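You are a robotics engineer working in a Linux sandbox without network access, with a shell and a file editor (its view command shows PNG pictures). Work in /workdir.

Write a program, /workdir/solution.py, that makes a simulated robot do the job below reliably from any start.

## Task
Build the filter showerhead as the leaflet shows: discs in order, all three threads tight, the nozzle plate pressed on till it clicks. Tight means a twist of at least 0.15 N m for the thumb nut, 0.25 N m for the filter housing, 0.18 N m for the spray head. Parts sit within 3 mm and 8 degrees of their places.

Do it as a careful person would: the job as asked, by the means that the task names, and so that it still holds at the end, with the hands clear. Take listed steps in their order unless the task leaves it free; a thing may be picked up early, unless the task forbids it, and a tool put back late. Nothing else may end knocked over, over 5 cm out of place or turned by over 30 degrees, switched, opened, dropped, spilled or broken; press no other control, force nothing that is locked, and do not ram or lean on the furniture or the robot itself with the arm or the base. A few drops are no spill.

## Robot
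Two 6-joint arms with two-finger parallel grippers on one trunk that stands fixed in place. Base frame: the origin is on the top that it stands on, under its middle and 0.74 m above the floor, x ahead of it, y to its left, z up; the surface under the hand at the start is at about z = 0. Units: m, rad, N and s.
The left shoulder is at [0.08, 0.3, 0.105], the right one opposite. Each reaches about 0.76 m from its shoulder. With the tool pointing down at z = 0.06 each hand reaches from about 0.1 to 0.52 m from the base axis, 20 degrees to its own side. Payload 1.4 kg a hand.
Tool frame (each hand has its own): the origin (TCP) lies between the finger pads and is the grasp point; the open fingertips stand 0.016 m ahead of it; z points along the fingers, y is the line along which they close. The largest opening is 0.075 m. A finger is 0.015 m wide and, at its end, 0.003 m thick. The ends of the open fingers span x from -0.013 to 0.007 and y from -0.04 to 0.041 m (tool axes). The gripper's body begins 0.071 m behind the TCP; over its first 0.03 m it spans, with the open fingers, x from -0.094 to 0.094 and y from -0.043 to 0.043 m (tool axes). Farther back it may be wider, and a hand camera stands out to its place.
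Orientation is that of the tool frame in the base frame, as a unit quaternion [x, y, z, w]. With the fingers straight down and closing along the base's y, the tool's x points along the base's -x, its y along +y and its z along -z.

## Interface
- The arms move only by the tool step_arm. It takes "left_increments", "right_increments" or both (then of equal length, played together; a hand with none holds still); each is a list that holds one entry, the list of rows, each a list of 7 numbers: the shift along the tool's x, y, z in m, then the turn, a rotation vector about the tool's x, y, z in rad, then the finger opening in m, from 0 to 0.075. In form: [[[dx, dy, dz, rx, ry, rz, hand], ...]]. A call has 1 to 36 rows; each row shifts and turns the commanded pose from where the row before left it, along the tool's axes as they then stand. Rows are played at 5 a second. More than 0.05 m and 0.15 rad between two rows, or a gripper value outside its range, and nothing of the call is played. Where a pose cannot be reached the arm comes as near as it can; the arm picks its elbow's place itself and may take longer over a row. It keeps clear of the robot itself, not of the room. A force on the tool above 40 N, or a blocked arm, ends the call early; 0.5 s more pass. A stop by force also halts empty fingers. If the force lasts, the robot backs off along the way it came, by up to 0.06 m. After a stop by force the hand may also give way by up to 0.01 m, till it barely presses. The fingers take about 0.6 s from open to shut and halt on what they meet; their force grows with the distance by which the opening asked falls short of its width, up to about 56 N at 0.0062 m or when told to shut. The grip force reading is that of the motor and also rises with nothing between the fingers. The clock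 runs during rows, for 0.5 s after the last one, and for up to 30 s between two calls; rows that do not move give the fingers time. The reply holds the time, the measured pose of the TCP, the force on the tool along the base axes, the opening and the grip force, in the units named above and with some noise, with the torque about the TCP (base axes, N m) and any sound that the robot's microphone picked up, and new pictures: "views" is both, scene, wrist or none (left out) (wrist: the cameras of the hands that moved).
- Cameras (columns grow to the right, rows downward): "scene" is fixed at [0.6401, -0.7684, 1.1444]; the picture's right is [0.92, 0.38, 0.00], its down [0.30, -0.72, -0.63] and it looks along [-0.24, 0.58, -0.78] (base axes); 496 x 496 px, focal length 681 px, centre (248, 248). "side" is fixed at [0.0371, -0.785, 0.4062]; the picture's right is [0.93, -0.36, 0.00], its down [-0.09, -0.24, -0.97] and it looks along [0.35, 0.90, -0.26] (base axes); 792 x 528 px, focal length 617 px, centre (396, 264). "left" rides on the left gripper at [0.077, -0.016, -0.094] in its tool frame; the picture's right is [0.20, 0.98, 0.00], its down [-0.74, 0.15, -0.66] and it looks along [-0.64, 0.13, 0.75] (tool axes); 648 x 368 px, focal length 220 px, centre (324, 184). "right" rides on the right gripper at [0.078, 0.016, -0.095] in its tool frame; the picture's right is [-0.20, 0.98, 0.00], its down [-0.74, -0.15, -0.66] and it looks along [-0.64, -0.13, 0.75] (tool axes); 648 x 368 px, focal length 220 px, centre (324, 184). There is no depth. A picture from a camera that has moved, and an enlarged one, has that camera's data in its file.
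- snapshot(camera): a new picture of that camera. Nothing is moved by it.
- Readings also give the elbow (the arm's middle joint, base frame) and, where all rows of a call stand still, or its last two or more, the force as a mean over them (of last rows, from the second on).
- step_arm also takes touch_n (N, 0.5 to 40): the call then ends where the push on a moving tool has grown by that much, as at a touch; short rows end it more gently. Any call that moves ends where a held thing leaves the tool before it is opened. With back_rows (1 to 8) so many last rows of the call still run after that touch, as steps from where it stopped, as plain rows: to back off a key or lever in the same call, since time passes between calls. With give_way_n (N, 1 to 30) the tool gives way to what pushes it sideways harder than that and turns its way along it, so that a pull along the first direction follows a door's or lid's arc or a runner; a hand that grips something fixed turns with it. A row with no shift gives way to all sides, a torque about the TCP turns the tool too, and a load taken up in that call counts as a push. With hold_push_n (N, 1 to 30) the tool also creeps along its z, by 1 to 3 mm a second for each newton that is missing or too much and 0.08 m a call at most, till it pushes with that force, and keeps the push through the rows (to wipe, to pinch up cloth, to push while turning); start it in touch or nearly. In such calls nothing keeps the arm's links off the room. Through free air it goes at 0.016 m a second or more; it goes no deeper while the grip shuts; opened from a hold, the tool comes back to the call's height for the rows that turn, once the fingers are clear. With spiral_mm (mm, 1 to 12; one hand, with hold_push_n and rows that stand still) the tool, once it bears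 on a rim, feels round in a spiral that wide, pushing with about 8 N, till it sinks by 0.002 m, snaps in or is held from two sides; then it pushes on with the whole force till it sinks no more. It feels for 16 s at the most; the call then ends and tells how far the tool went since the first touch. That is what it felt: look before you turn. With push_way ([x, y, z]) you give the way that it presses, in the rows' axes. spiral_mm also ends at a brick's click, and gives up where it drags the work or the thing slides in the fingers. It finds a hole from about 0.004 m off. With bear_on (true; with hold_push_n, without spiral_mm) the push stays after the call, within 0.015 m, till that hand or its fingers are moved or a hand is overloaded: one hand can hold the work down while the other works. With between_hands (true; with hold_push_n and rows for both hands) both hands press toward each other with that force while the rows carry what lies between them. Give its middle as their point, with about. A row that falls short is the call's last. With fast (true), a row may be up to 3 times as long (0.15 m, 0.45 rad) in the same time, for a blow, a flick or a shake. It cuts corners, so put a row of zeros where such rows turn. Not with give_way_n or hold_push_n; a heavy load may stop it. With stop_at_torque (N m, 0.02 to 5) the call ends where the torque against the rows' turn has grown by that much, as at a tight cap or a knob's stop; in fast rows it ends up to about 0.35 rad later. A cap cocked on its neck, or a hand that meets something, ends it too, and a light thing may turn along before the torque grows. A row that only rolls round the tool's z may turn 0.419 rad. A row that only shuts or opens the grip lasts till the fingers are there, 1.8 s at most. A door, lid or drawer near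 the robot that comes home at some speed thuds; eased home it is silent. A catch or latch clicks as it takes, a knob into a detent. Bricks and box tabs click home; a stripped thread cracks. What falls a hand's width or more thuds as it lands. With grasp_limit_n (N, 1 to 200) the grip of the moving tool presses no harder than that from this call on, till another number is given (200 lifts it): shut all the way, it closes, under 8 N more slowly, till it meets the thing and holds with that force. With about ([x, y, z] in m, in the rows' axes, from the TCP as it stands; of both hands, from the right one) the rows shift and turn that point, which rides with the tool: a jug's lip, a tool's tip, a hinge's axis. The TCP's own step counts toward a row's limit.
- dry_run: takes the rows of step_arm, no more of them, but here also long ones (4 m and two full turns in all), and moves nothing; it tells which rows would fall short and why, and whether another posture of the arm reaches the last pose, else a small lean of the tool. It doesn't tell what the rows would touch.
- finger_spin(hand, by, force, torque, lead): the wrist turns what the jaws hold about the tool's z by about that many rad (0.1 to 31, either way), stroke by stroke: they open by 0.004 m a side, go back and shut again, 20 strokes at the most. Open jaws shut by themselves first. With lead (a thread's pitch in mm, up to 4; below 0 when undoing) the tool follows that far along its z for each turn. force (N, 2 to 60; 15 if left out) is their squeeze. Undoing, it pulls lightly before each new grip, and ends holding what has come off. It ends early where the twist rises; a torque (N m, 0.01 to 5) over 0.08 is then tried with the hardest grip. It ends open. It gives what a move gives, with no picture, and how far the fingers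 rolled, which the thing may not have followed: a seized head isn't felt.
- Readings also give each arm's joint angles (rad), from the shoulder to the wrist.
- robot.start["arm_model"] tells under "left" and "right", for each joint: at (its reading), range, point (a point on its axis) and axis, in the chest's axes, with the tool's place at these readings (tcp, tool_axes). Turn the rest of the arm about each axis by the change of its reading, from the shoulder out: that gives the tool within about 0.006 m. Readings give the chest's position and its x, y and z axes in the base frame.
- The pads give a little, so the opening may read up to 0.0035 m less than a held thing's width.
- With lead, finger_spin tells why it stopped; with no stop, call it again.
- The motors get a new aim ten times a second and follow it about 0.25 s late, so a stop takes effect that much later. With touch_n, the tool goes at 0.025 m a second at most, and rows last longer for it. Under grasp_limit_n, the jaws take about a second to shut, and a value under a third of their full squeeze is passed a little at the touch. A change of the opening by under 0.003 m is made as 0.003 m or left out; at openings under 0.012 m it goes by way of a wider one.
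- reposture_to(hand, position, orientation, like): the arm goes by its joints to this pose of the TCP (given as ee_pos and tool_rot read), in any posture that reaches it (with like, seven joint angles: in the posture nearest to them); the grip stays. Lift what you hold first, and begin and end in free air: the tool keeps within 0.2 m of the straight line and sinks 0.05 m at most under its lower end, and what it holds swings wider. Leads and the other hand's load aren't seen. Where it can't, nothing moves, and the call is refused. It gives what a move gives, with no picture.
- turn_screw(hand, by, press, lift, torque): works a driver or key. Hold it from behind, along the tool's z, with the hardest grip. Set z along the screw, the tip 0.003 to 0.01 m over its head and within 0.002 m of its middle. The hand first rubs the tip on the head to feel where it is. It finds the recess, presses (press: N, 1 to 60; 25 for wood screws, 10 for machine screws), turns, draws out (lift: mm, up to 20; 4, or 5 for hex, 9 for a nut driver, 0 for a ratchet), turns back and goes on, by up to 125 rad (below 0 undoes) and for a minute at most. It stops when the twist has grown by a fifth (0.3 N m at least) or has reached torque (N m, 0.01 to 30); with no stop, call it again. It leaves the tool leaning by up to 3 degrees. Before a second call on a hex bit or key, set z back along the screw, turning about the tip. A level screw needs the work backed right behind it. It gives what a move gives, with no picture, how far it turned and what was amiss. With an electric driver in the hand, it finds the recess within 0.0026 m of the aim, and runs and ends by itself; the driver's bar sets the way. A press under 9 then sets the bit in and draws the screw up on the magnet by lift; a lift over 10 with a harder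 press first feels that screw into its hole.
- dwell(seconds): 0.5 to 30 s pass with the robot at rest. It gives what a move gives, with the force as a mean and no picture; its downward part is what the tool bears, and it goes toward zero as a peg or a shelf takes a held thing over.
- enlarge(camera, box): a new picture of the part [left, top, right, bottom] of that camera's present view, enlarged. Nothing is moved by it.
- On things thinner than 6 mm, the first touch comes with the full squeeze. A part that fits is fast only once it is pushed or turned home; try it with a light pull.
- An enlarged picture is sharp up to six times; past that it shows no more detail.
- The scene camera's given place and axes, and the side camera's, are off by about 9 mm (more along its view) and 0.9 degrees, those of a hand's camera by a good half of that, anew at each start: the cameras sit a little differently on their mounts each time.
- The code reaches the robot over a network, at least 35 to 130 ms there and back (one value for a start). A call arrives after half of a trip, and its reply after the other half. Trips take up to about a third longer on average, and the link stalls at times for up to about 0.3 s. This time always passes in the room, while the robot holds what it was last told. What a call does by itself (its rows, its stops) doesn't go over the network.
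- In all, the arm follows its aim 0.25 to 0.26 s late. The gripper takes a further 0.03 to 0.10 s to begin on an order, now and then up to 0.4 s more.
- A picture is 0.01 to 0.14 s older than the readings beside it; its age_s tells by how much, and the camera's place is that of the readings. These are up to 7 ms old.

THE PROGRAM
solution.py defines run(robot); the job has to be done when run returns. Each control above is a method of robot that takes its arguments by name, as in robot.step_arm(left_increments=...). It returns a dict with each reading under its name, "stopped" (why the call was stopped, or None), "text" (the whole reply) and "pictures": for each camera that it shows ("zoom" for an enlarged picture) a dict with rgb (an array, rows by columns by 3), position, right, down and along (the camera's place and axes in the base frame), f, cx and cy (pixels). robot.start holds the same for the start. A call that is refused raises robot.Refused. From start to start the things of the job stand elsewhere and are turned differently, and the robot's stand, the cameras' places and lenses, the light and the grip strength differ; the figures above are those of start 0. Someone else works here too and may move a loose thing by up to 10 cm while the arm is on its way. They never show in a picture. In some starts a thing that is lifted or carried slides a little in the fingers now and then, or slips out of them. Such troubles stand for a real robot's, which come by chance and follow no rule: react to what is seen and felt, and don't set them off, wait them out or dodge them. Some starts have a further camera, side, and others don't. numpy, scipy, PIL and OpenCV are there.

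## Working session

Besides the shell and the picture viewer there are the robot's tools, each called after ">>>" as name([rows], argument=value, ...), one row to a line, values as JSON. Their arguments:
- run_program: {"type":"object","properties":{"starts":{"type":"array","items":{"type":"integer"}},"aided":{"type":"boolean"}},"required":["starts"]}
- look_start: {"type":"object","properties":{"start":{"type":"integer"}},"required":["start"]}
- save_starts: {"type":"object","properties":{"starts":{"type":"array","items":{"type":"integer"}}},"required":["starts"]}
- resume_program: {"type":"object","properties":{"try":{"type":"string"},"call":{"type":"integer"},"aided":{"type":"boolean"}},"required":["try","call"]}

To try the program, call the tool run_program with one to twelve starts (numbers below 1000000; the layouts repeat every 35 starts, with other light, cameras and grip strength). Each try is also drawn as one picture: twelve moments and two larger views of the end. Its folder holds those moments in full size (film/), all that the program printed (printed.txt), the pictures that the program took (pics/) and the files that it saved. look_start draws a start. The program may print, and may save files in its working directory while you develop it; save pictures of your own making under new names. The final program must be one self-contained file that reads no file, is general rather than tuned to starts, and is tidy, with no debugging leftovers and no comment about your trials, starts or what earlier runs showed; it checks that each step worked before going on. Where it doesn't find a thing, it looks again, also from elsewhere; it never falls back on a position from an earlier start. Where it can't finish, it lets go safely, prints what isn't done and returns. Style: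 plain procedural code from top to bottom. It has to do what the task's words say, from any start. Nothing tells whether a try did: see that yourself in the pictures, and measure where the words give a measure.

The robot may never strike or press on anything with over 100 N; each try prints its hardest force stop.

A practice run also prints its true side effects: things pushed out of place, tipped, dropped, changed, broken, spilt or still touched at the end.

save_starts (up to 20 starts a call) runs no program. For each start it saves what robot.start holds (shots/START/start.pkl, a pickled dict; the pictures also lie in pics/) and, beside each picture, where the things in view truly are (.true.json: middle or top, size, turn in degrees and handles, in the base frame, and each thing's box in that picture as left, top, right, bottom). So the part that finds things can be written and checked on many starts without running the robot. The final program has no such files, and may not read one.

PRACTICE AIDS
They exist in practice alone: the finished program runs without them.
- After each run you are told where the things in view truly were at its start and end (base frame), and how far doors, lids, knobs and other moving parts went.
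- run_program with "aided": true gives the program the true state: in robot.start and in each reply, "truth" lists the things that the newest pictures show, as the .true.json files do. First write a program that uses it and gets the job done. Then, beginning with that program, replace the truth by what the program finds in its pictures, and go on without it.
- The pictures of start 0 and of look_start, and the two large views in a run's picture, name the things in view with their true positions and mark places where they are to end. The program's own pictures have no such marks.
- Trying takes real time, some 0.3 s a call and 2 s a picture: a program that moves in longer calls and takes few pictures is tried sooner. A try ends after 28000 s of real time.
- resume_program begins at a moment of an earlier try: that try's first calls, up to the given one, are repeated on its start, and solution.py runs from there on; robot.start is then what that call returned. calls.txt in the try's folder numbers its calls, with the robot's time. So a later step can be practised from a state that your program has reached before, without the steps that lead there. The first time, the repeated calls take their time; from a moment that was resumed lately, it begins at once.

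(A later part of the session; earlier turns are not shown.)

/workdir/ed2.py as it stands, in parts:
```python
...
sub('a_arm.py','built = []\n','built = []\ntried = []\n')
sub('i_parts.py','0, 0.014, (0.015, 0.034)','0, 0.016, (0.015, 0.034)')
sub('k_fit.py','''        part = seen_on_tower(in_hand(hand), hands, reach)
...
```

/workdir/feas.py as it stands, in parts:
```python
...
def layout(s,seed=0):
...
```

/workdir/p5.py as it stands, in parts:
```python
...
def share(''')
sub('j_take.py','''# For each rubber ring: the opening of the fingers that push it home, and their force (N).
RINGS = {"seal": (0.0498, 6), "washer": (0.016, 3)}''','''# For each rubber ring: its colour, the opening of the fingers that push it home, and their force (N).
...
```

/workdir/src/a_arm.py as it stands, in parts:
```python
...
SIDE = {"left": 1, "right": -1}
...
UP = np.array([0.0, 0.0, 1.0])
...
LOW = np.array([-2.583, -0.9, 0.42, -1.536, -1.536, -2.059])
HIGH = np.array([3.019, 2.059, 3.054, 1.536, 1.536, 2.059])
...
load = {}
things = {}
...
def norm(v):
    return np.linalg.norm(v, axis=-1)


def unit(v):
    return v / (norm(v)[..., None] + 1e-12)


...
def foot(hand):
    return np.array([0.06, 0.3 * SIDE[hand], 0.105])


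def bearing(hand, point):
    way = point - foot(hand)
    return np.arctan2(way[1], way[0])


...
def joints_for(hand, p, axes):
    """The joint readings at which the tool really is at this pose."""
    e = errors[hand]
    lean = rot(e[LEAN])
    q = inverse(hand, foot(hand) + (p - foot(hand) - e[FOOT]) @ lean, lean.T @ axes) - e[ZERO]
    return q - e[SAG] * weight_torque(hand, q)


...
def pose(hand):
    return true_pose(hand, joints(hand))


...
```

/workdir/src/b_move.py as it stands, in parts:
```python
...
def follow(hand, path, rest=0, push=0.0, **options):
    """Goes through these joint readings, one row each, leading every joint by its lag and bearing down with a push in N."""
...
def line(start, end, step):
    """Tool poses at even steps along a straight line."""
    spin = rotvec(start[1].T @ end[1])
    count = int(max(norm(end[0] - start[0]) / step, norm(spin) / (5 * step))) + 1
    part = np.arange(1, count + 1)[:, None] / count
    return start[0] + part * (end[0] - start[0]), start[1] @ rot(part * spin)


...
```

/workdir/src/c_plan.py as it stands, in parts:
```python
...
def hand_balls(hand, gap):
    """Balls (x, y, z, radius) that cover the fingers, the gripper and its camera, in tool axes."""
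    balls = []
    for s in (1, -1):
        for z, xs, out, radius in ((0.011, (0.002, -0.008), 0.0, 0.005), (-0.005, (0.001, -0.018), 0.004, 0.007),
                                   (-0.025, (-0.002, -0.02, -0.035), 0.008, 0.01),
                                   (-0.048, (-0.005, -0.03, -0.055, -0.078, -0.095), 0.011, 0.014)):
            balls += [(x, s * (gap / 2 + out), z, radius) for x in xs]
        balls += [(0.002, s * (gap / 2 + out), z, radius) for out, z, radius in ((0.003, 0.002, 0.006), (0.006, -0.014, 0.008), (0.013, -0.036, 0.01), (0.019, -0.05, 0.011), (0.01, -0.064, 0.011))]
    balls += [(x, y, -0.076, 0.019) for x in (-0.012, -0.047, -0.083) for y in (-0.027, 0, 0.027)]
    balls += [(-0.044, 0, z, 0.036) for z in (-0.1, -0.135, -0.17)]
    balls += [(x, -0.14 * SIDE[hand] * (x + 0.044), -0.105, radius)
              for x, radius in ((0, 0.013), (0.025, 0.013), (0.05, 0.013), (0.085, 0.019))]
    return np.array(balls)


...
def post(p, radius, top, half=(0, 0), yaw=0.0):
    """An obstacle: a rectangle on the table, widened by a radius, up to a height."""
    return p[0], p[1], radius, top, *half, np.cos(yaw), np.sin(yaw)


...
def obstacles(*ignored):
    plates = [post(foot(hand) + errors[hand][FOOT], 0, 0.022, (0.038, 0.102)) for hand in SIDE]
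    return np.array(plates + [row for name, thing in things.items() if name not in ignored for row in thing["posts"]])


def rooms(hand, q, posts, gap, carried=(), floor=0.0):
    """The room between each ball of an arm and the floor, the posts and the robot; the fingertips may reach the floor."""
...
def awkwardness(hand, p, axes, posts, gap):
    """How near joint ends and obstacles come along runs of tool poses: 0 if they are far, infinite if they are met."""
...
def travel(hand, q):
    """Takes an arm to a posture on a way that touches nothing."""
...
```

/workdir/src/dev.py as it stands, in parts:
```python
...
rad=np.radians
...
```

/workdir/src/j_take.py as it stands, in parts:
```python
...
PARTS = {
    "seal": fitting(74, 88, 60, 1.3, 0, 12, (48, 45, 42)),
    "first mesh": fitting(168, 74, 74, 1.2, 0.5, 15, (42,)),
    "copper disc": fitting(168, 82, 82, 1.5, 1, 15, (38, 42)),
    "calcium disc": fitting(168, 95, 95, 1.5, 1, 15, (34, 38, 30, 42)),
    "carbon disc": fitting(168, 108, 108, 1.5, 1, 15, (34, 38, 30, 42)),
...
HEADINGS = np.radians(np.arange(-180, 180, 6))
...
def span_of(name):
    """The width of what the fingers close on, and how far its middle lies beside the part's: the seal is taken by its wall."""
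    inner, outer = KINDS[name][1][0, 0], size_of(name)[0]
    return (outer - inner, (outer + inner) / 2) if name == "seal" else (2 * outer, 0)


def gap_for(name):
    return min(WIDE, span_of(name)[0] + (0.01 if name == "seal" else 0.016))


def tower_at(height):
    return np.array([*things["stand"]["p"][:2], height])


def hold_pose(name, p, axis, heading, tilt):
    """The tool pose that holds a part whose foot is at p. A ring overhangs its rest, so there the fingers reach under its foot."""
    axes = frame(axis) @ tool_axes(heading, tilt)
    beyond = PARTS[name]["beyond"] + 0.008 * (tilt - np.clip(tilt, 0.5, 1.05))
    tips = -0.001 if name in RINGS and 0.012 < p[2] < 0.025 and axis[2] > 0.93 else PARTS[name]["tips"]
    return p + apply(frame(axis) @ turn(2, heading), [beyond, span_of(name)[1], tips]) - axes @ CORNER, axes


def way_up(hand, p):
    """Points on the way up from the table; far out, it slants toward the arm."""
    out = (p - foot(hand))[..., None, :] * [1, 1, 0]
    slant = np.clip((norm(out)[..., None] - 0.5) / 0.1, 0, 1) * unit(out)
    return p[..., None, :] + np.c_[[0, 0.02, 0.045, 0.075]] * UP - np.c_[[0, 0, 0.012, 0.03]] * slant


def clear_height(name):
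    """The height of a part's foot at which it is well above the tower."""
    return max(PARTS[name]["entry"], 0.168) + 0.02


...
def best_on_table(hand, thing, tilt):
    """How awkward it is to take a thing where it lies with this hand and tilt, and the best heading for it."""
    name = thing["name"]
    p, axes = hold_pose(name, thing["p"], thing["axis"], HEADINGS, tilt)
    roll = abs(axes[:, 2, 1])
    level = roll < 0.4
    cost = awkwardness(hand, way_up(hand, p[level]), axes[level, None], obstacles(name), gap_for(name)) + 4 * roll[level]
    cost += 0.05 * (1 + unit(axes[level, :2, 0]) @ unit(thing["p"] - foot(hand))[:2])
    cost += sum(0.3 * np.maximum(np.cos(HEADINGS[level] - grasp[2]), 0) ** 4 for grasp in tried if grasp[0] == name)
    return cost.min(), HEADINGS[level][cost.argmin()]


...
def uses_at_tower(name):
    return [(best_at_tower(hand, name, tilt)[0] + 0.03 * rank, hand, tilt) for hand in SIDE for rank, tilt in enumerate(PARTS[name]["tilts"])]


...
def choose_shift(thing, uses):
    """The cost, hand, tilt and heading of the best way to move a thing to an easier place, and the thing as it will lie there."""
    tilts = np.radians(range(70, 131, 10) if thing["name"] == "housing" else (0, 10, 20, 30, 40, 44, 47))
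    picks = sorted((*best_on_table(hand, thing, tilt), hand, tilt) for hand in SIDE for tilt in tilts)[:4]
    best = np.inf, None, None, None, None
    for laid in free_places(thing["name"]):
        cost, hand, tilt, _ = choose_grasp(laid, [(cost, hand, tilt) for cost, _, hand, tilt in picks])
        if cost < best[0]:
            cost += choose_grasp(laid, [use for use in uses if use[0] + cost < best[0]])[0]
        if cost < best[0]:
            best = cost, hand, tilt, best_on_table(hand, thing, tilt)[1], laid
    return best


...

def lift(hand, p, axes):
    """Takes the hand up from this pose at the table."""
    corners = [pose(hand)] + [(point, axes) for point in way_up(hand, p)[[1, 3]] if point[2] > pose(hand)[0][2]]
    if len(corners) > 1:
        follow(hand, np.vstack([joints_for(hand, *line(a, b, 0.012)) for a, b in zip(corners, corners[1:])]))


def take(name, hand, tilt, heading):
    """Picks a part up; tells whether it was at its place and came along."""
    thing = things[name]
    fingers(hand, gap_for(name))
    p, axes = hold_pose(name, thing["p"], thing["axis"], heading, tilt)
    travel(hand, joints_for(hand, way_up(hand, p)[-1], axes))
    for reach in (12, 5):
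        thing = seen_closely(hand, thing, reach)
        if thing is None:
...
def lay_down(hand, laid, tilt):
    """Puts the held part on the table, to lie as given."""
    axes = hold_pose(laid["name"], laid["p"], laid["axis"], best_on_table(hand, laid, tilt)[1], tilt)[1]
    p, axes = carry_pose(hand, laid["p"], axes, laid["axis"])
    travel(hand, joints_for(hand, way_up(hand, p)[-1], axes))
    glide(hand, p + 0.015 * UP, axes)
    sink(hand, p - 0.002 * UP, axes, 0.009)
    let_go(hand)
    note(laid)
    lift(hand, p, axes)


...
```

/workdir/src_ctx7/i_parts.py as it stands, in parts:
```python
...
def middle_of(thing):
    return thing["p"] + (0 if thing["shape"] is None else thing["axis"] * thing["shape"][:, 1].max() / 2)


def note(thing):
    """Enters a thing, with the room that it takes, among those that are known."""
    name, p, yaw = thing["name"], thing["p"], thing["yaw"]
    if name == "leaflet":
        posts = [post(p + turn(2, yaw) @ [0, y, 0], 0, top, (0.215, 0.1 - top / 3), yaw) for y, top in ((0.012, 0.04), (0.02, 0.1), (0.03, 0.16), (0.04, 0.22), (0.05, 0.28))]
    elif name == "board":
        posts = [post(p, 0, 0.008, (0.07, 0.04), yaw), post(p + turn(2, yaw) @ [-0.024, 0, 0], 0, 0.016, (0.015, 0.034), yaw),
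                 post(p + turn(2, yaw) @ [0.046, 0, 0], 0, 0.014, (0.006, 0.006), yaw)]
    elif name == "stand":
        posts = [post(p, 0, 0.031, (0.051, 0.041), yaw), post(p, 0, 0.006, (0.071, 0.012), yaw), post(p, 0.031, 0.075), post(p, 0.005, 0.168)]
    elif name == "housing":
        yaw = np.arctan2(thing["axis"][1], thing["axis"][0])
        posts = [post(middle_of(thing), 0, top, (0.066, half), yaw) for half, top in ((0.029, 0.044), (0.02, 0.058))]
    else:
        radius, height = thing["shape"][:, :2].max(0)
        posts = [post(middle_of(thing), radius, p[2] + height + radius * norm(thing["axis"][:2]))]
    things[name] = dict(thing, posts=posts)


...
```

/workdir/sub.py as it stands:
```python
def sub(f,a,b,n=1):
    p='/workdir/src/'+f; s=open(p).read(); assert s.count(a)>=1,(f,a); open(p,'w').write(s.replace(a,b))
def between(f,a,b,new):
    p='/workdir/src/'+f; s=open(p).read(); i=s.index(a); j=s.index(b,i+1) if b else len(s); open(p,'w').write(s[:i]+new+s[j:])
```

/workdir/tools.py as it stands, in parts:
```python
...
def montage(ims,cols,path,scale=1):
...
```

```bash
cd /workdir && cat > t.py <<'EOF'
from feas import *
def why(n,tilts):
    t=things[n]
    for hand in SIDE:
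        if norm((t['p']-foot(hand))[:2])>0.75: continue
        print('  ',hand,'dist',round(norm((middle_of(t)-foot(hand))[:2]),3),'bearing',round(np.degrees(bearing(hand,middle_of(t)))))
        for tilt in tilts:
            p,axes=hold_pose(n,t['p'],t['axis'],HEADINGS,rad(tilt)); out=[]
            for k in range(len(HEADINGS)):
                if abs(axes[k,2,1])>0.4 or axes[k,2,2]>0.2: continue
                q=joints_for(hand,way_up(hand,p[k]),np.broadcast_to(axes[k],(4,3,3))); S=np.minimum((q-LOW)*[1,1,.5,1,1,1],HIGH-q)
                room,tips=rooms(hand,q,obstacles(n),gap_for(n)); r=room[:,~tips]
                out.append((min(S.min()/0.25,r.min()/0.02,room[:,tips].min()/0.008+0.2),f"h{np.degrees(HEADINGS[k]):.0f} slack {S.min():.2f} j{S.min(0).argmin()}@{S.min(1).argmin()} q={q[S.min(1).argmin(),S.min(0).argmin()]:.2f} room {r.min()*1000:.0f} b{np.flatnonzero(~tips)[r.min(0).argmin()]} tips {room[:,tips].min()*1000:.0f}"))
            if out and max(out)[0]>-1.2: print('     ',tilt,max(out)[1])
def upto(s,n,seed=1):
    layout(s,seed)
    for m in PARTS:
        if m==n: break
        if m in things: note(dict(things[m],p=tower_at(PARTS[m]['seat']),axis=UP))
    t=things[n]; print(s,n,middle_of(t).round(2),round(np.degrees(t['yaw'])),'uses',[(round(u,1),h[0],round(np.degrees(x))) for u,h,x in sorted(uses_at_tower(n)) if u<9])
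if __name__=='__main__':
  np.set_printoptions(legacy='1.25')
  for s in (11,13,17,28,31): upto(s,'housing'); why('housing',range(70,141,10))
  upto(31,'flow limiter'); why('flow limiter',range(-20,50,10))
  upto(3,'copper disc'); why('copper disc',(30,40,44,47,50))
EOF
python t.py; cp t.py why.py
```

```text
11 housing [ 0.35 -0.36  0.03] -175 uses [(0.0, 'l', 60), (0.0, 'r', 60), (0.0, 'l', 66), (0.0, 'r', 66), (0.1, 'l', 72), (0.1, 'r', 72), (0.1, 'l', 78), (0.1, 'r', 78), (0.1, 'l', 84), (0.1, 'r', 84), (0.2, 'l', 90), (0.2, 'r', 90)]
   left dist 0.717 bearing -66
      70 h-162 slack -0.10 j2@0 q=0.21 room -9 b38 tips -11
   right dist 0.295 bearing -11
13 housing [ 0.2  -0.41  0.03] 137 uses [(0.0, 'l', 60), (0.0, 'r', 60), (0.0, 'l', 66), (0.0, 'r', 66), (0.1, 'l', 72), (0.1, 'r', 72), (0.1, 'l', 78), (0.1, 'r', 78), (0.1, 'l', 84), (0.1, 'r', 84), (0.2, 'l', 90), (0.2, 'r', 90)]
   right dist 0.181 bearing -37
      70 h-162 slack -0.29 j5@0 q=-2.35 room -19 b52 tips 11
17 housing [ 0.55 -0.19  0.03] 170 uses [(0.0, 'r', 60), (0.0, 'l', 60), (0.0, 'r', 66), (0.0, 'l', 66), (0.1, 'r', 72), (0.1, 'l', 72), (0.1, 'r', 78), (0.1, 'l', 78), (0.1, 'r', 84), (0.2, 'l', 84), (0.2, 'r', 90), (0.2, 'l', 90)]
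   left dist 0.692 bearing -45
   right dist 0.504 bearing 13
28 housing [ 0.36 -0.23  0.03] -146 uses [(0.0, 'r', 60), (0.0, 'l', 60), (0.0, 'r', 66), (0.0, 'l', 66), (0.1, 'r', 72), (0.1, 'l', 72), (0.1, 'r', 78), (0.1, 'l', 78), (0.1, 'r', 84), (0.2, 'r', 90), (0.2, 'l', 84), (0.2, 'l', 90)]
   left dist 0.607 bearing -60
      70 h-180 slack -0.30 j3@3 q=1.84 room -21 b8 tips 1
      80 h-180 slack -0.27 j3@3 q=1.81 room -20 b9 tips 2
      90 h-168 slack -0.10 j2@0 q=0.22 room -10 b9 tips 8
      100 h-168 slack -0.10 j2@0 q=0.22 room 19 b9 tips 9
      110 h-168 slack -0.10 j2@0 q=0.22 room 26 b31 tips 9
      120 h-168 slack -0.10 j2@0 q=0.22 room 24 b31 tips 8
      130 h-162 slack -0.10 j2@0 q=0.22 room 17 b59 tips 9
      140 h-162 slack -0.10 j2@0 q=0.22 room -2 b59 tips 6
   right dist 0.309 bearing 13
31 housing [ 0.37 -0.42  0.03] -179 uses [(0.0, 'r', 60), (0.0, 'l', 60), (0.0, 'r', 66), (0.0, 'l', 66), (0.1, 'r', 72), (0.1, 'l', 72), (0.1, 'r', 78), (0.1, 'l', 78), (0.1, 'r', 84), (0.1, 'l', 84), (0.2, 'r', 90), (0.2, 'l', 90)]
   right dist 0.331 bearing -22
31 flow limiter [0.43 0.02 0.01] -132 uses [(0.0, 'r', 42), (0.0, 'l', 42), (0.0, 'r', 46), (0.0, 'l', 46), (0.1, 'r', 38), (0.1, 'l', 38), (0.1, 'r', 34), (0.1, 'l', 34), (0.1, 'r', 30), (0.4, 'l', 30)]
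   left dist 0.464 bearing -36
      -20 h66 slack 0.01 j3@3 q=1.52 room 11 b14 tips -3
      -10 h72 slack 0.02 j3@3 q=1.52 room 5 b14 tips -3
      0 h72 slack -0.10 j3@3 q=1.64 room 2 b14 tips -4
      10 h-12 slack -0.17 j3@3 q=1.71 room -9 b58 tips -7
      20 h36 slack -0.03 j3@3 q=1.56 room -0 b57 tips 1
      30 h42 slack -0.02 j3@3 q=1.56 room -6 b54 tips -3
      40 h48 slack -0.16 j3@3 q=1.70 room -19 b54 tips -9
   right dist 0.494 bearing 41
      -20 h-42 slack -0.26 j3@3 q=1.80 room -9 b41 tips -8
      -10 h-36 slack -0.25 j3@3 q=1.78 room -7 b31 tips -8
      0 h48 slack -0.19 j3@3 q=1.72 room -14 b59 tips -7
      10 h6 slack 0.02 j2@3 q=0.45 room -4 b58 tips -1
      20 h48 slack 0.31 j2@3 q=1.04 room -8 b58 tips -3
      30 h48 slack 0.48 j2@3 q=1.39 room -7 b57 tips -6
      40 h48 slack 0.63 j2@3 q=1.67 room -19 b54 tips -9
3 copper disc [0.74 0.25 0.01] -42 uses [(0.0, 'l', 38), (0.0, 'l', 42)]
   left dist 0.682 bearing -4
      30 h-12 slack -0.10 j2@0 q=0.23 room 7 b31 tips -5
      40 h42 slack -0.10 j2@0 q=0.23 room -2 b59 tips -3
      44 h-48 slack -0.10 j2@0 q=0.23 room 5 b59 tips -4
      47 h-48 slack -0.10 j2@0 q=0.23 room -0 b59 tips 1
      50 h-18 slack 0.07 j2@1 q=0.56 room 1 b59 tips 14
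```

```bash
cd /workdir && cat > ed.py <<'EOF'
from sub import *
sub('c_plan.py','(0.085, 0.019))]','(0.085, 0.016))]')
between('j_take.py','def way_up(','def clear_height(','''def ways_up(hand, p):
    """Points on a long and on a short way up from the table; far out, they slant toward the arm."""
    out = (p - foot(hand))[..., None, :] * [1, 1, 0]
    slant = np.clip((norm(out)[..., None] - 0.52) / 0.1, 0, 1) * unit(out)
    way = np.c_[[0, 0.02, 0.045, 0.075]] * UP - np.c_[[0, 0, 0.012, 0.03]] * slant
    return p[..., None, None, :] + np.stack([way, 0.55 * way], -3)


def way_costs(hand, name, p, axes):
    return awkwardness(hand, ways_up(hand, p), axes[..., None, None, :, :], obstacles(name), gap_for(name)) + [0, 0.5]


def way_up(hand, name, p, axes):
    return ways_up(hand, p)[way_costs(hand, name, p, axes).argmin()]


''')
sub('j_take.py','''awkwardness(hand, way_up(hand, p[level]), axes[level, None], obstacles(name), gap_for(name))''','''way_costs(hand, name, p[level], axes[level]).min(-1)''')
between('j_take.py','def lift(','def take(','''def lift(hand, way, axes):
    """Takes the hand up from the table along a way."""
    corners = [pose(hand)] + [(point, axes) for point in way[1:2] if point[2] > pose(hand)[0][2]] + [(way[-1], axes)]
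    follow(hand, np.vstack([joints_for(hand, *line(a, b, 0.012)) for a, b in zip(corners, corners[1:])]))


''')
sub('j_take.py','''heading, tilt)
    travel(hand, joints_for(hand, way_up(hand, p)[-1], axes))''','''heading, tilt)
    way = way_up(hand, name, p, axes) - p
    travel(hand, joints_for(hand, p + way[-1], axes))''')
sub('j_take.py','''laid["axis"])
    travel(hand, joints_for(hand, way_up(hand, p)[-1], axes))''','''laid["axis"])
    way = way_up(hand, laid["name"], p, axes) - p
    travel(hand, joints_for(hand, p + way[-1], axes))''')
sub('j_take.py','lift(hand, p, axes)','lift(hand, p + way, axes)')
sub('j_take.py','''range(70, 131, 10) if thing["name"] == "housing" else (0, 10, 20, 30, 40, 44, 47))''','''np.r_[70:131:10, -110:-49:10] if thing["name"] == "housing" else np.r_[0:41:10, 44, 47, 50])''')
sub('j_take.py','''    beyond = PARTS[name]["beyond"] + 0.008 * (tilt - np.clip(tilt, 0.5, 1.05))
''','''    beyond = (PARTS[name]["beyond"] + 0.008 * (abs(tilt) - np.clip(abs(tilt), 0.5, 1.05))) * (1 if tilt > -0.5 else -1)
''')
EOF
python ed.py; (python feas.py 1 3 11 13 17 > f1.txt & python feas.py 1 23 28 31 34 > f2.txt; wait) 2>&1 | tail; cat f1.txt f2.txt; python - <<'EOF'
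import pickle
s=pickle.load(open('/workdir/shots/0/start.pkl','rb')); m=s['arm_model']['left']; print({k:(v['range'] if isinstance(v,dict) else None) for k,v in m.items()} if 'joints' not in m else [j['range'] for j in m['joints']])
EOF
```

```text
3 [0.43 0.13]  coppe:inf/1.7t50 housi:inf/0.1t-90 4
11 [0.41 0.05]  housi:inf/0.1t-90 nozzl:inf/0.0t20 6
13 [ 0.43 -0.06]  housi:inf/0.1t-90 nozzl:inf/1.0t0 4
17 [ 0.41 -0.05]  housi:inf/0.1t-60 2
23 [ 0.41 -0.05]  housi:inf/0.2t-70 3
28 [0.4  0.03]  housi:inf/0.1t-90 2
31 [ 0.36 -0.  ]  housi:inf/0.2t-90 flow :inf/inf!!! 4
34 [ 0.36 -0.  ]  housi:inf/0.2t-80 flow :inf/inf!!! 4
{'at': None, 'range': None, 'point': None, 'axis': None, 'slides': None, 'tcp': None, 'tool_axes': None}
```

```bash
cd /workdir && sed -i 's/way_up(hand,p\[k\])/ways_up(hand,p[k])[1]/' why.py && cat > t.py <<'EOF'
from why import *
np.set_printoptions(legacy='1.25')
print(pickle.load(open('/workdir/shots/0/start.pkl','rb'))['arm_model']['left']['range'])
for s in (31,34):
    upto(s,'flow limiter'); why('flow limiter',range(-40,70,10))
    c=things['flow limiter']['p']
    print([(n,((middle_of(t)-c)*1000).round()[:2]) for n,t in things.items() if norm((middle_of(t)-c)[:2])<0.3 and norm((t['p']-tower_at(0))[:2])>0.001 or n=='stand'])
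print(np.c_[np.arange(10,60),hand_balls('left',0.029)*1000].round()[[0,1,2,3,4,5,6,12,13,14,15,16,34,43,44,45,46,47,48,49]].tolist())
EOF
python t.py; ls shots | tr '\n' ' '; python -c "
from tools import *
import pickle,cv2
ims=[]
for s in (31,34):
    p=pickle.load(open(f'shots/{s}/start.pkl','rb'))['pictures']['scene']; ims.append(cv2.resize(p['rgb'][120:400,100:450],None,fx=2,fy=2))
montage(ims,2,'m.png',1)"
```

```text
[[-2.58309, 3.01942], [-1.53589, 2.05949], [0.0, 0.0], [0.03491, 3.05433], [-1.53589, 1.53589], [0.03491, 3.10669], [-2.05949, 2.05949]]
31 flow limiter [0.43 0.02 0.01] -132 uses [(0.0, 'r', 42), (0.0, 'l', 42), (0.0, 'r', 46), (0.0, 'l', 46), (0.1, 'r', 38), (0.1, 'l', 38), (0.1, 'r', 34), (0.1, 'l', 34), (0.1, 'r', 30), (0.4, 'l', 30)]
   left dist 0.464 bearing -36
      -40 h60 slack -0.02 j3@3 q=1.55 room -19 b38 tips 4
      -30 h60 slack 0.03 j3@3 q=1.51 room 2 b38 tips 3
      -20 h66 slack 0.15 j3@3 q=1.39 room 16 b14 tips 3
      -10 h66 slack 0.11 j3@3 q=1.43 room 9 b14 tips 1
      0 h60 slack 0.01 j3@3 q=1.52 room 5 b14 tips 0
      10 h42 slack 0.01 j3@3 q=1.52 room 6 b14 tips 2
      20 h42 slack 0.09 j3@3 q=1.45 room 3 b14 tips -1
      30 h42 slack 0.14 j3@3 q=1.39 room -6 b54 tips -3
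      40 h-126 slack -0.23 j3@3 q=1.77 room -6 b38 tips -8
      50 h-120 slack -0.12 j3@3 q=1.65 room 11 b38 tips -8
      60 h-114 slack 0.04 j3@3 q=1.50 room -12 b59 tips -7
   right dist 0.494 bearing 41
      -40 h-48 slack -0.06 j3@3 q=1.60 room -19 b21 tips -5
      -30 h-48 slack 0.03 j3@3 q=1.50 room -4 b41 tips -5
      -20 h-42 slack -0.07 j3@3 q=1.60 room -5 b41 tips -4
      -10 h-36 slack -0.08 j3@3 q=1.62 room -6 b41 tips -6
      0 h6 slack -0.14 j3@3 q=1.67 room -5 b59 tips -4
      10 h6 slack 0.17 j2@3 q=0.75 room -4 b58 tips -1
      20 h48 slack 0.38 j2@3 q=1.18 room -8 b58 tips -3
      30 h48 slack 0.54 j2@3 q=1.50 room -7 b57 tips -6
      40 h48 slack 0.67 j2@3 q=1.77 room -19 b54 tips -9
      50 h120 slack 0.29 j3@3 q=1.25 room -10 b14 tips -11
[('stand', array([-73., -25.])), ('board', array([-143., -214.])), ('flow limiter', array([0., 0.])), ('washer', array([-143., -254.])), ('spray head', array([-251.,   12.]))]
34 flow limiter [ 0.44 -0.02  0.01] 174 uses [(0.0, 'r', 42), (0.0, 'l', 42), (0.0, 'r', 46), (0.0, 'l', 46), (0.1, 'r', 38), (0.1, 'l', 38), (0.1, 'r', 34), (0.1, 'l', 34), (0.1, 'l', 30), (0.2, 'r', 30)]
   left dist 0.494 bearing -41
      -40 h66 slack 0.31 j2@3 q=1.05 room -19 b38 tips -9
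      -30 h54 slack -0.06 j3@3 q=1.60 room -6 b24 tips -5
      -20 h54 slack -0.02 j3@3 q=1.55 room -9 b24 tips -7
      -10 h48 slack -0.19 j3@3 q=1.73 room -8 b14 tips -9
      0 h30 slack -0.17 j3@3 q=1.71 room -7 b14 tips -9
      10 h0 slack 0.00 j2@3 q=0.43 room -4 b24 tips -1
      20 h0 slack 0.27 j2@3 q=0.96 room -7 b14 tips -5
      30 h-6 slack 0.44 j2@3 q=1.30 room -13 b57 tips -7
      40 h-42 slack 0.63 j2@3 q=1.68 room -21 b54 tips -10
   right dist 0.467 bearing 37
      -40 h-54 slack -0.22 j3@3 q=1.75 room -19 b21 tips 0
      -30 h-66 slack 0.21 j3@3 q=1.33 room -3 b38 tips -2
      -20 h-60 slack 0.09 j3@3 q=1.45 room 11 b38 tips -0
      -10 h-54 slack 0.02 j3@3 q=1.51 room 8 b31 tips -1
      0 h-48 slack 0.02 j3@3 q=1.52 room 4 b31 tips -2
      10 h-36 slack 0.10 j3@3 q=1.44 room 4 b31 tips -1
      20 h-30 slack 0.26 j3@3 q=1.27 room -3 b58 tips -1
      30 h-30 slack 0.37 j2@3 q=1.15 room -7 b57 tips -3
      40 h-42 slack 0.24 j3@3 q=1.30 room -21 b54 tips -10
      50 h84 slack 0.63 j2@3 q=1.68 room 2 b15 tips -10
      60 h78 slack 0.72 j4@3 q=-0.82 room -12 b59 tips -10
[('stand', array([-75.,  21.])), ('board', array([-145., -168.])), ('flow limiter', array([0., 0.])), ('washer', array([-145., -208.])), ('spray head', array([-189.,   40.])), ('nozzle plate', array([  55., -145.]))]
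[[10.0, 2.0, 14.0, 11.0, 5.0], [11.0, -8.0, 14.0, 11.0, 5.0], [12.0, 1.0, 19.0, -5.0, 7.0], [13.0, -18.0, 19.0, -5.0, 7.0], [14.0, -2.0, 22.0, -25.0, 10.0], [15.0, -20.0, 22.0, -25.0, 10.0], [16.0, -35.0, 22.0, -25.0, 10.0], [22.0, 2.0, 18.0, 2.0, 6.0], [23.0, 2.0, 20.0, -14.0, 8.0], [24.0, 2.0, 28.0, -36.0, 10.0], [25.0, 2.0, 34.0, -50.0, 11.0], [26.0, 2.0, 24.0, -64.0, 11.0], [44.0, -12.0, -27.0, -76.0, 19.0], [53.0, -44.0, 0.0, -100.0, 36.0], [54.0, -44.0, 0.0, -135.0, 36.0], [55.0, -44.0, 0.0, -170.0, 36.0], [56.0, 0.0, -6.0, -105.0, 13.0], [57.0, 25.0, -10.0, -105.0, 13.0], [58.0, 50.0, -13.0, -105.0, 13.0], [59.0, 85.0, -18.0, -105.0, 16.0]]
0 1 10 11 12 13 14 15 16 17 18 19 2 20 21 22 23 24 25 26 27 28 29 3 30 31 32 33 34 4 5 6 7 8 9 
```

View /workdir/m.png

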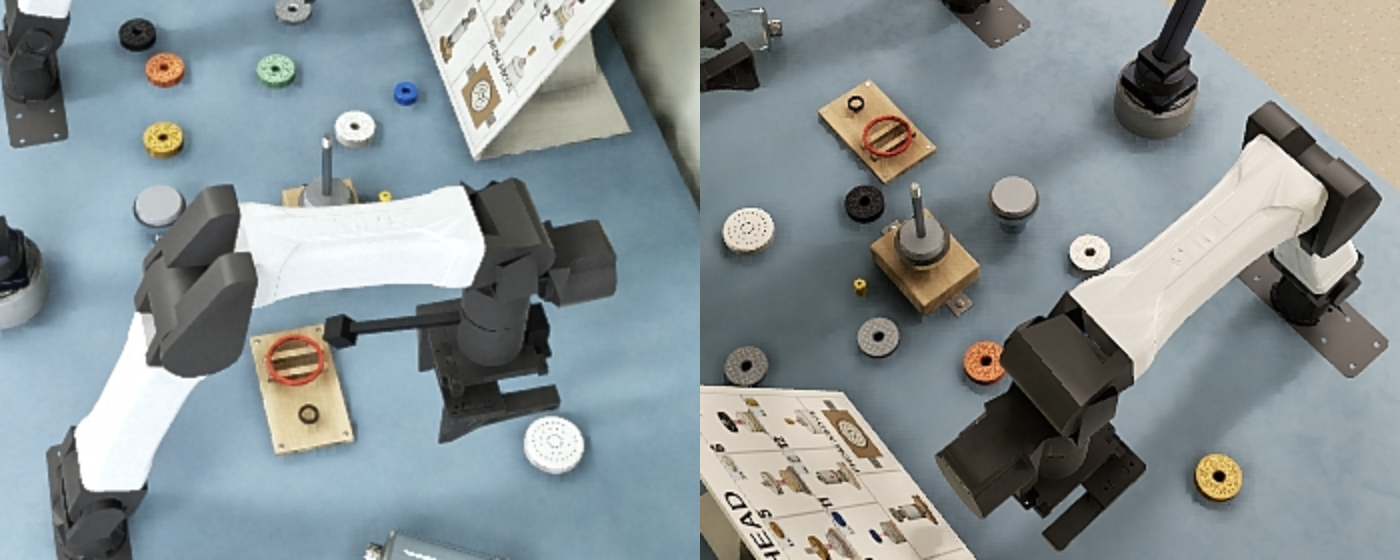

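```bash
cd /workdir && cat > ed.py <<'EOF'
from sub import *
sub('i_parts.py','''    elif name == "housing":
        yaw =''','''    elif name == "housing" and thing["axis"][2] < 0.7:
        yaw =''')
sub('i_parts.py','''        radius, height = thing["shape"][:, :2].max(0)
        posts = [post(middle_of(thing), radius, p[2] + height + radius * norm(thing["axis"][:2]))]''',
'''        (radius, height), lean = thing["shape"][:, :2].max(0), norm(thing["axis"][:2])
        posts = [post(middle_of(thing), np.hypot(radius, lean * height / 2), p[2] + height * abs(thing["axis"][2]) + radius * lean)]''')
sub('j_take.py','''    beyond = (PARTS[name]["beyond"] + 0.008 * (abs(tilt) - np.clip(abs(tilt), 0.5, 1.05))) * (1 if tilt > -0.5 else -1)
''','''    way = 1 if tilt > -0.5 else -1
    beyond = way * (PARTS[name]["beyond"] + 0.008 * (way * tilt - np.clip(way * tilt, 0.5, 1.05)))
''')
sub('j_take.py','''[beyond, span_of(name)[1], tips])''','''[beyond, span_of(name)[1], tips - 0.012 * min(np.sin(tilt), 0)])''')
sub('j_take.py','np.r_[0:41:10, 44, 47, 50]','np.r_[-20:41:10, 44, 47, 50]')
sub('j_take.py','''cost += 0.05 * (1 + unit''','''cost += 0.2 * (tilt < 0) + 0.05 * (1 + unit''')
EOF
python ed.py; (python feas.py 2 $(seq 0 17) > f1.txt & python feas.py 2 $(seq 18 34) > f2.txt; wait) 2>&1 | tail; cat f1.txt f2.txt | sed -E 's/ housi:(inf|[0-9.]+)\/0\.[0-5]t-?[0-9]+//' | awk 'NF>5'
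```

```text
0 [ 0.39 -0.05]  housi:2.4/0.6t130 3
5 [ 0.36 -0.  ]  (secon) housi:inf/1.0t130 washe:2.0/0.1t10 5
6 [0.36 0.07]  flow :1.7/0.2t10 6
7 [ 0.36 -0.  ]  (thumb) 2
8 [0.39 0.1 ]  nozzl:inf/0.0t44 3
9 [0.41 0.05]  clay :0.6/0.6t30 4
13 [ 0.43 -0.06]  housi:inf/0.8t-100 nozzl:inf/0.6t10 5
14 [ 0.36 -0.  ]  housi:2.1/1.1t130 3
17 [ 0.41 -0.05]  housi:inf/0.6t-60 2
18 [ 0.36 -0.  ]  3
21 [ 0.36 -0.  ]  housi:1.5/0.6t130 4
22 [ 0.36 -0.  ]  washe:0.7/0.1t10 6
24 [0.26 0.2 ]  zeoli:inf/0.6t0 washe:2.5/0.1t40 8
31 [ 0.36 -0.  ]  housi:inf/0.6t-50 flow :0.7/0.6t-20 5
33 [0.3 0.2]  carbo:inf/0.0t0 housi:1.4/1.3t100 (washe) 5
34 [ 0.36 -0.  ]  housi:inf/0.6t-90 3
```

```bash
cd /workdir; ls; wc -l src/*.py; cat mk.sh
```

```text
T0.pkl
W.pkl
a.txt
a1.py
a10.py
a2.py
a3.py
a4.py
a5.py
a6.py
a7.py
a8.py
a9.py
all0.pkl
b.txt
cal1.py
cal2.py
cal3.py
cal4.py
e1.py
e10.py
e11.py
e12.py
e13.py
e14.py
e15.py
e16.py
e17.py
e18.py
e19.py
e2.py
e20.py
e21.py
e22.py
e23.py
e24.py
e25.py
e26.py
e27.py
e28.py
e29.py
e3.py
e30.py
e4.py
e5.py
e50.py
e51.py
e52.py
e6.py
e7.py
e8.py
e9.py
ed.py
ed1.py
ed2.py
ed3.py
ed4.py
err0.pkl
err13.pkl
err20.pkl
err8.pkl
explib.py
f1.txt
f2.txt
f3.txt
feas.py
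fine0.pkl
fine12.pkl
fine13.pkl
fine16.pkl
fine20.pkl
fine24.pkl
fine29.pkl
fine3.pkl
fine30.pkl
fine33.pkl
fine6.pkl
fine8.pkl
geo1.py
id0.pkl
id0b.pkl
id12.pkl
id13.pkl
id16.pkl
id20.pkl
id24.pkl
id29.pkl
id3.pkl
id30.pkl
id33.pkl
id6.pkl
id8.pkl
kin.py
lib0.py
m.png
m_s.png
m_w.png
mem.py
mk.sh
mon.txt
off.py
p1.py
p2.py
p3.py
p4.py
p5.py
pics
plan.py
rough.pkl
runs
shots
solution.py
src
src_ctx5
src_ctx6
src_ctx7
start0
sub.py
summ.py
t.py
t1.py
t_align.py
t_dent.py
t_far.py
t_reach.py
t_ring.py
t_ring2.py
t_seal.py
tf.py
tools.py
tr.py
vis.py
why.py
x0.py
x1.py
  189 src/a_arm.py
  117 src/b_move.py
  133 src/c_plan.py
   63 src/d_see.py
   53 src/dev.py
  121 src/e_match.py
   91 src/f_colour.py
  122 src/g_calib.py
   89 src/h_find.py
  167 src/i_parts.py
  322 src/j_take.py
  292 src/k_fit.py
   87 src/l_run.py
 1846 total
cat src/[a-z]_*.py src/dev.py $1 > solution.py
```

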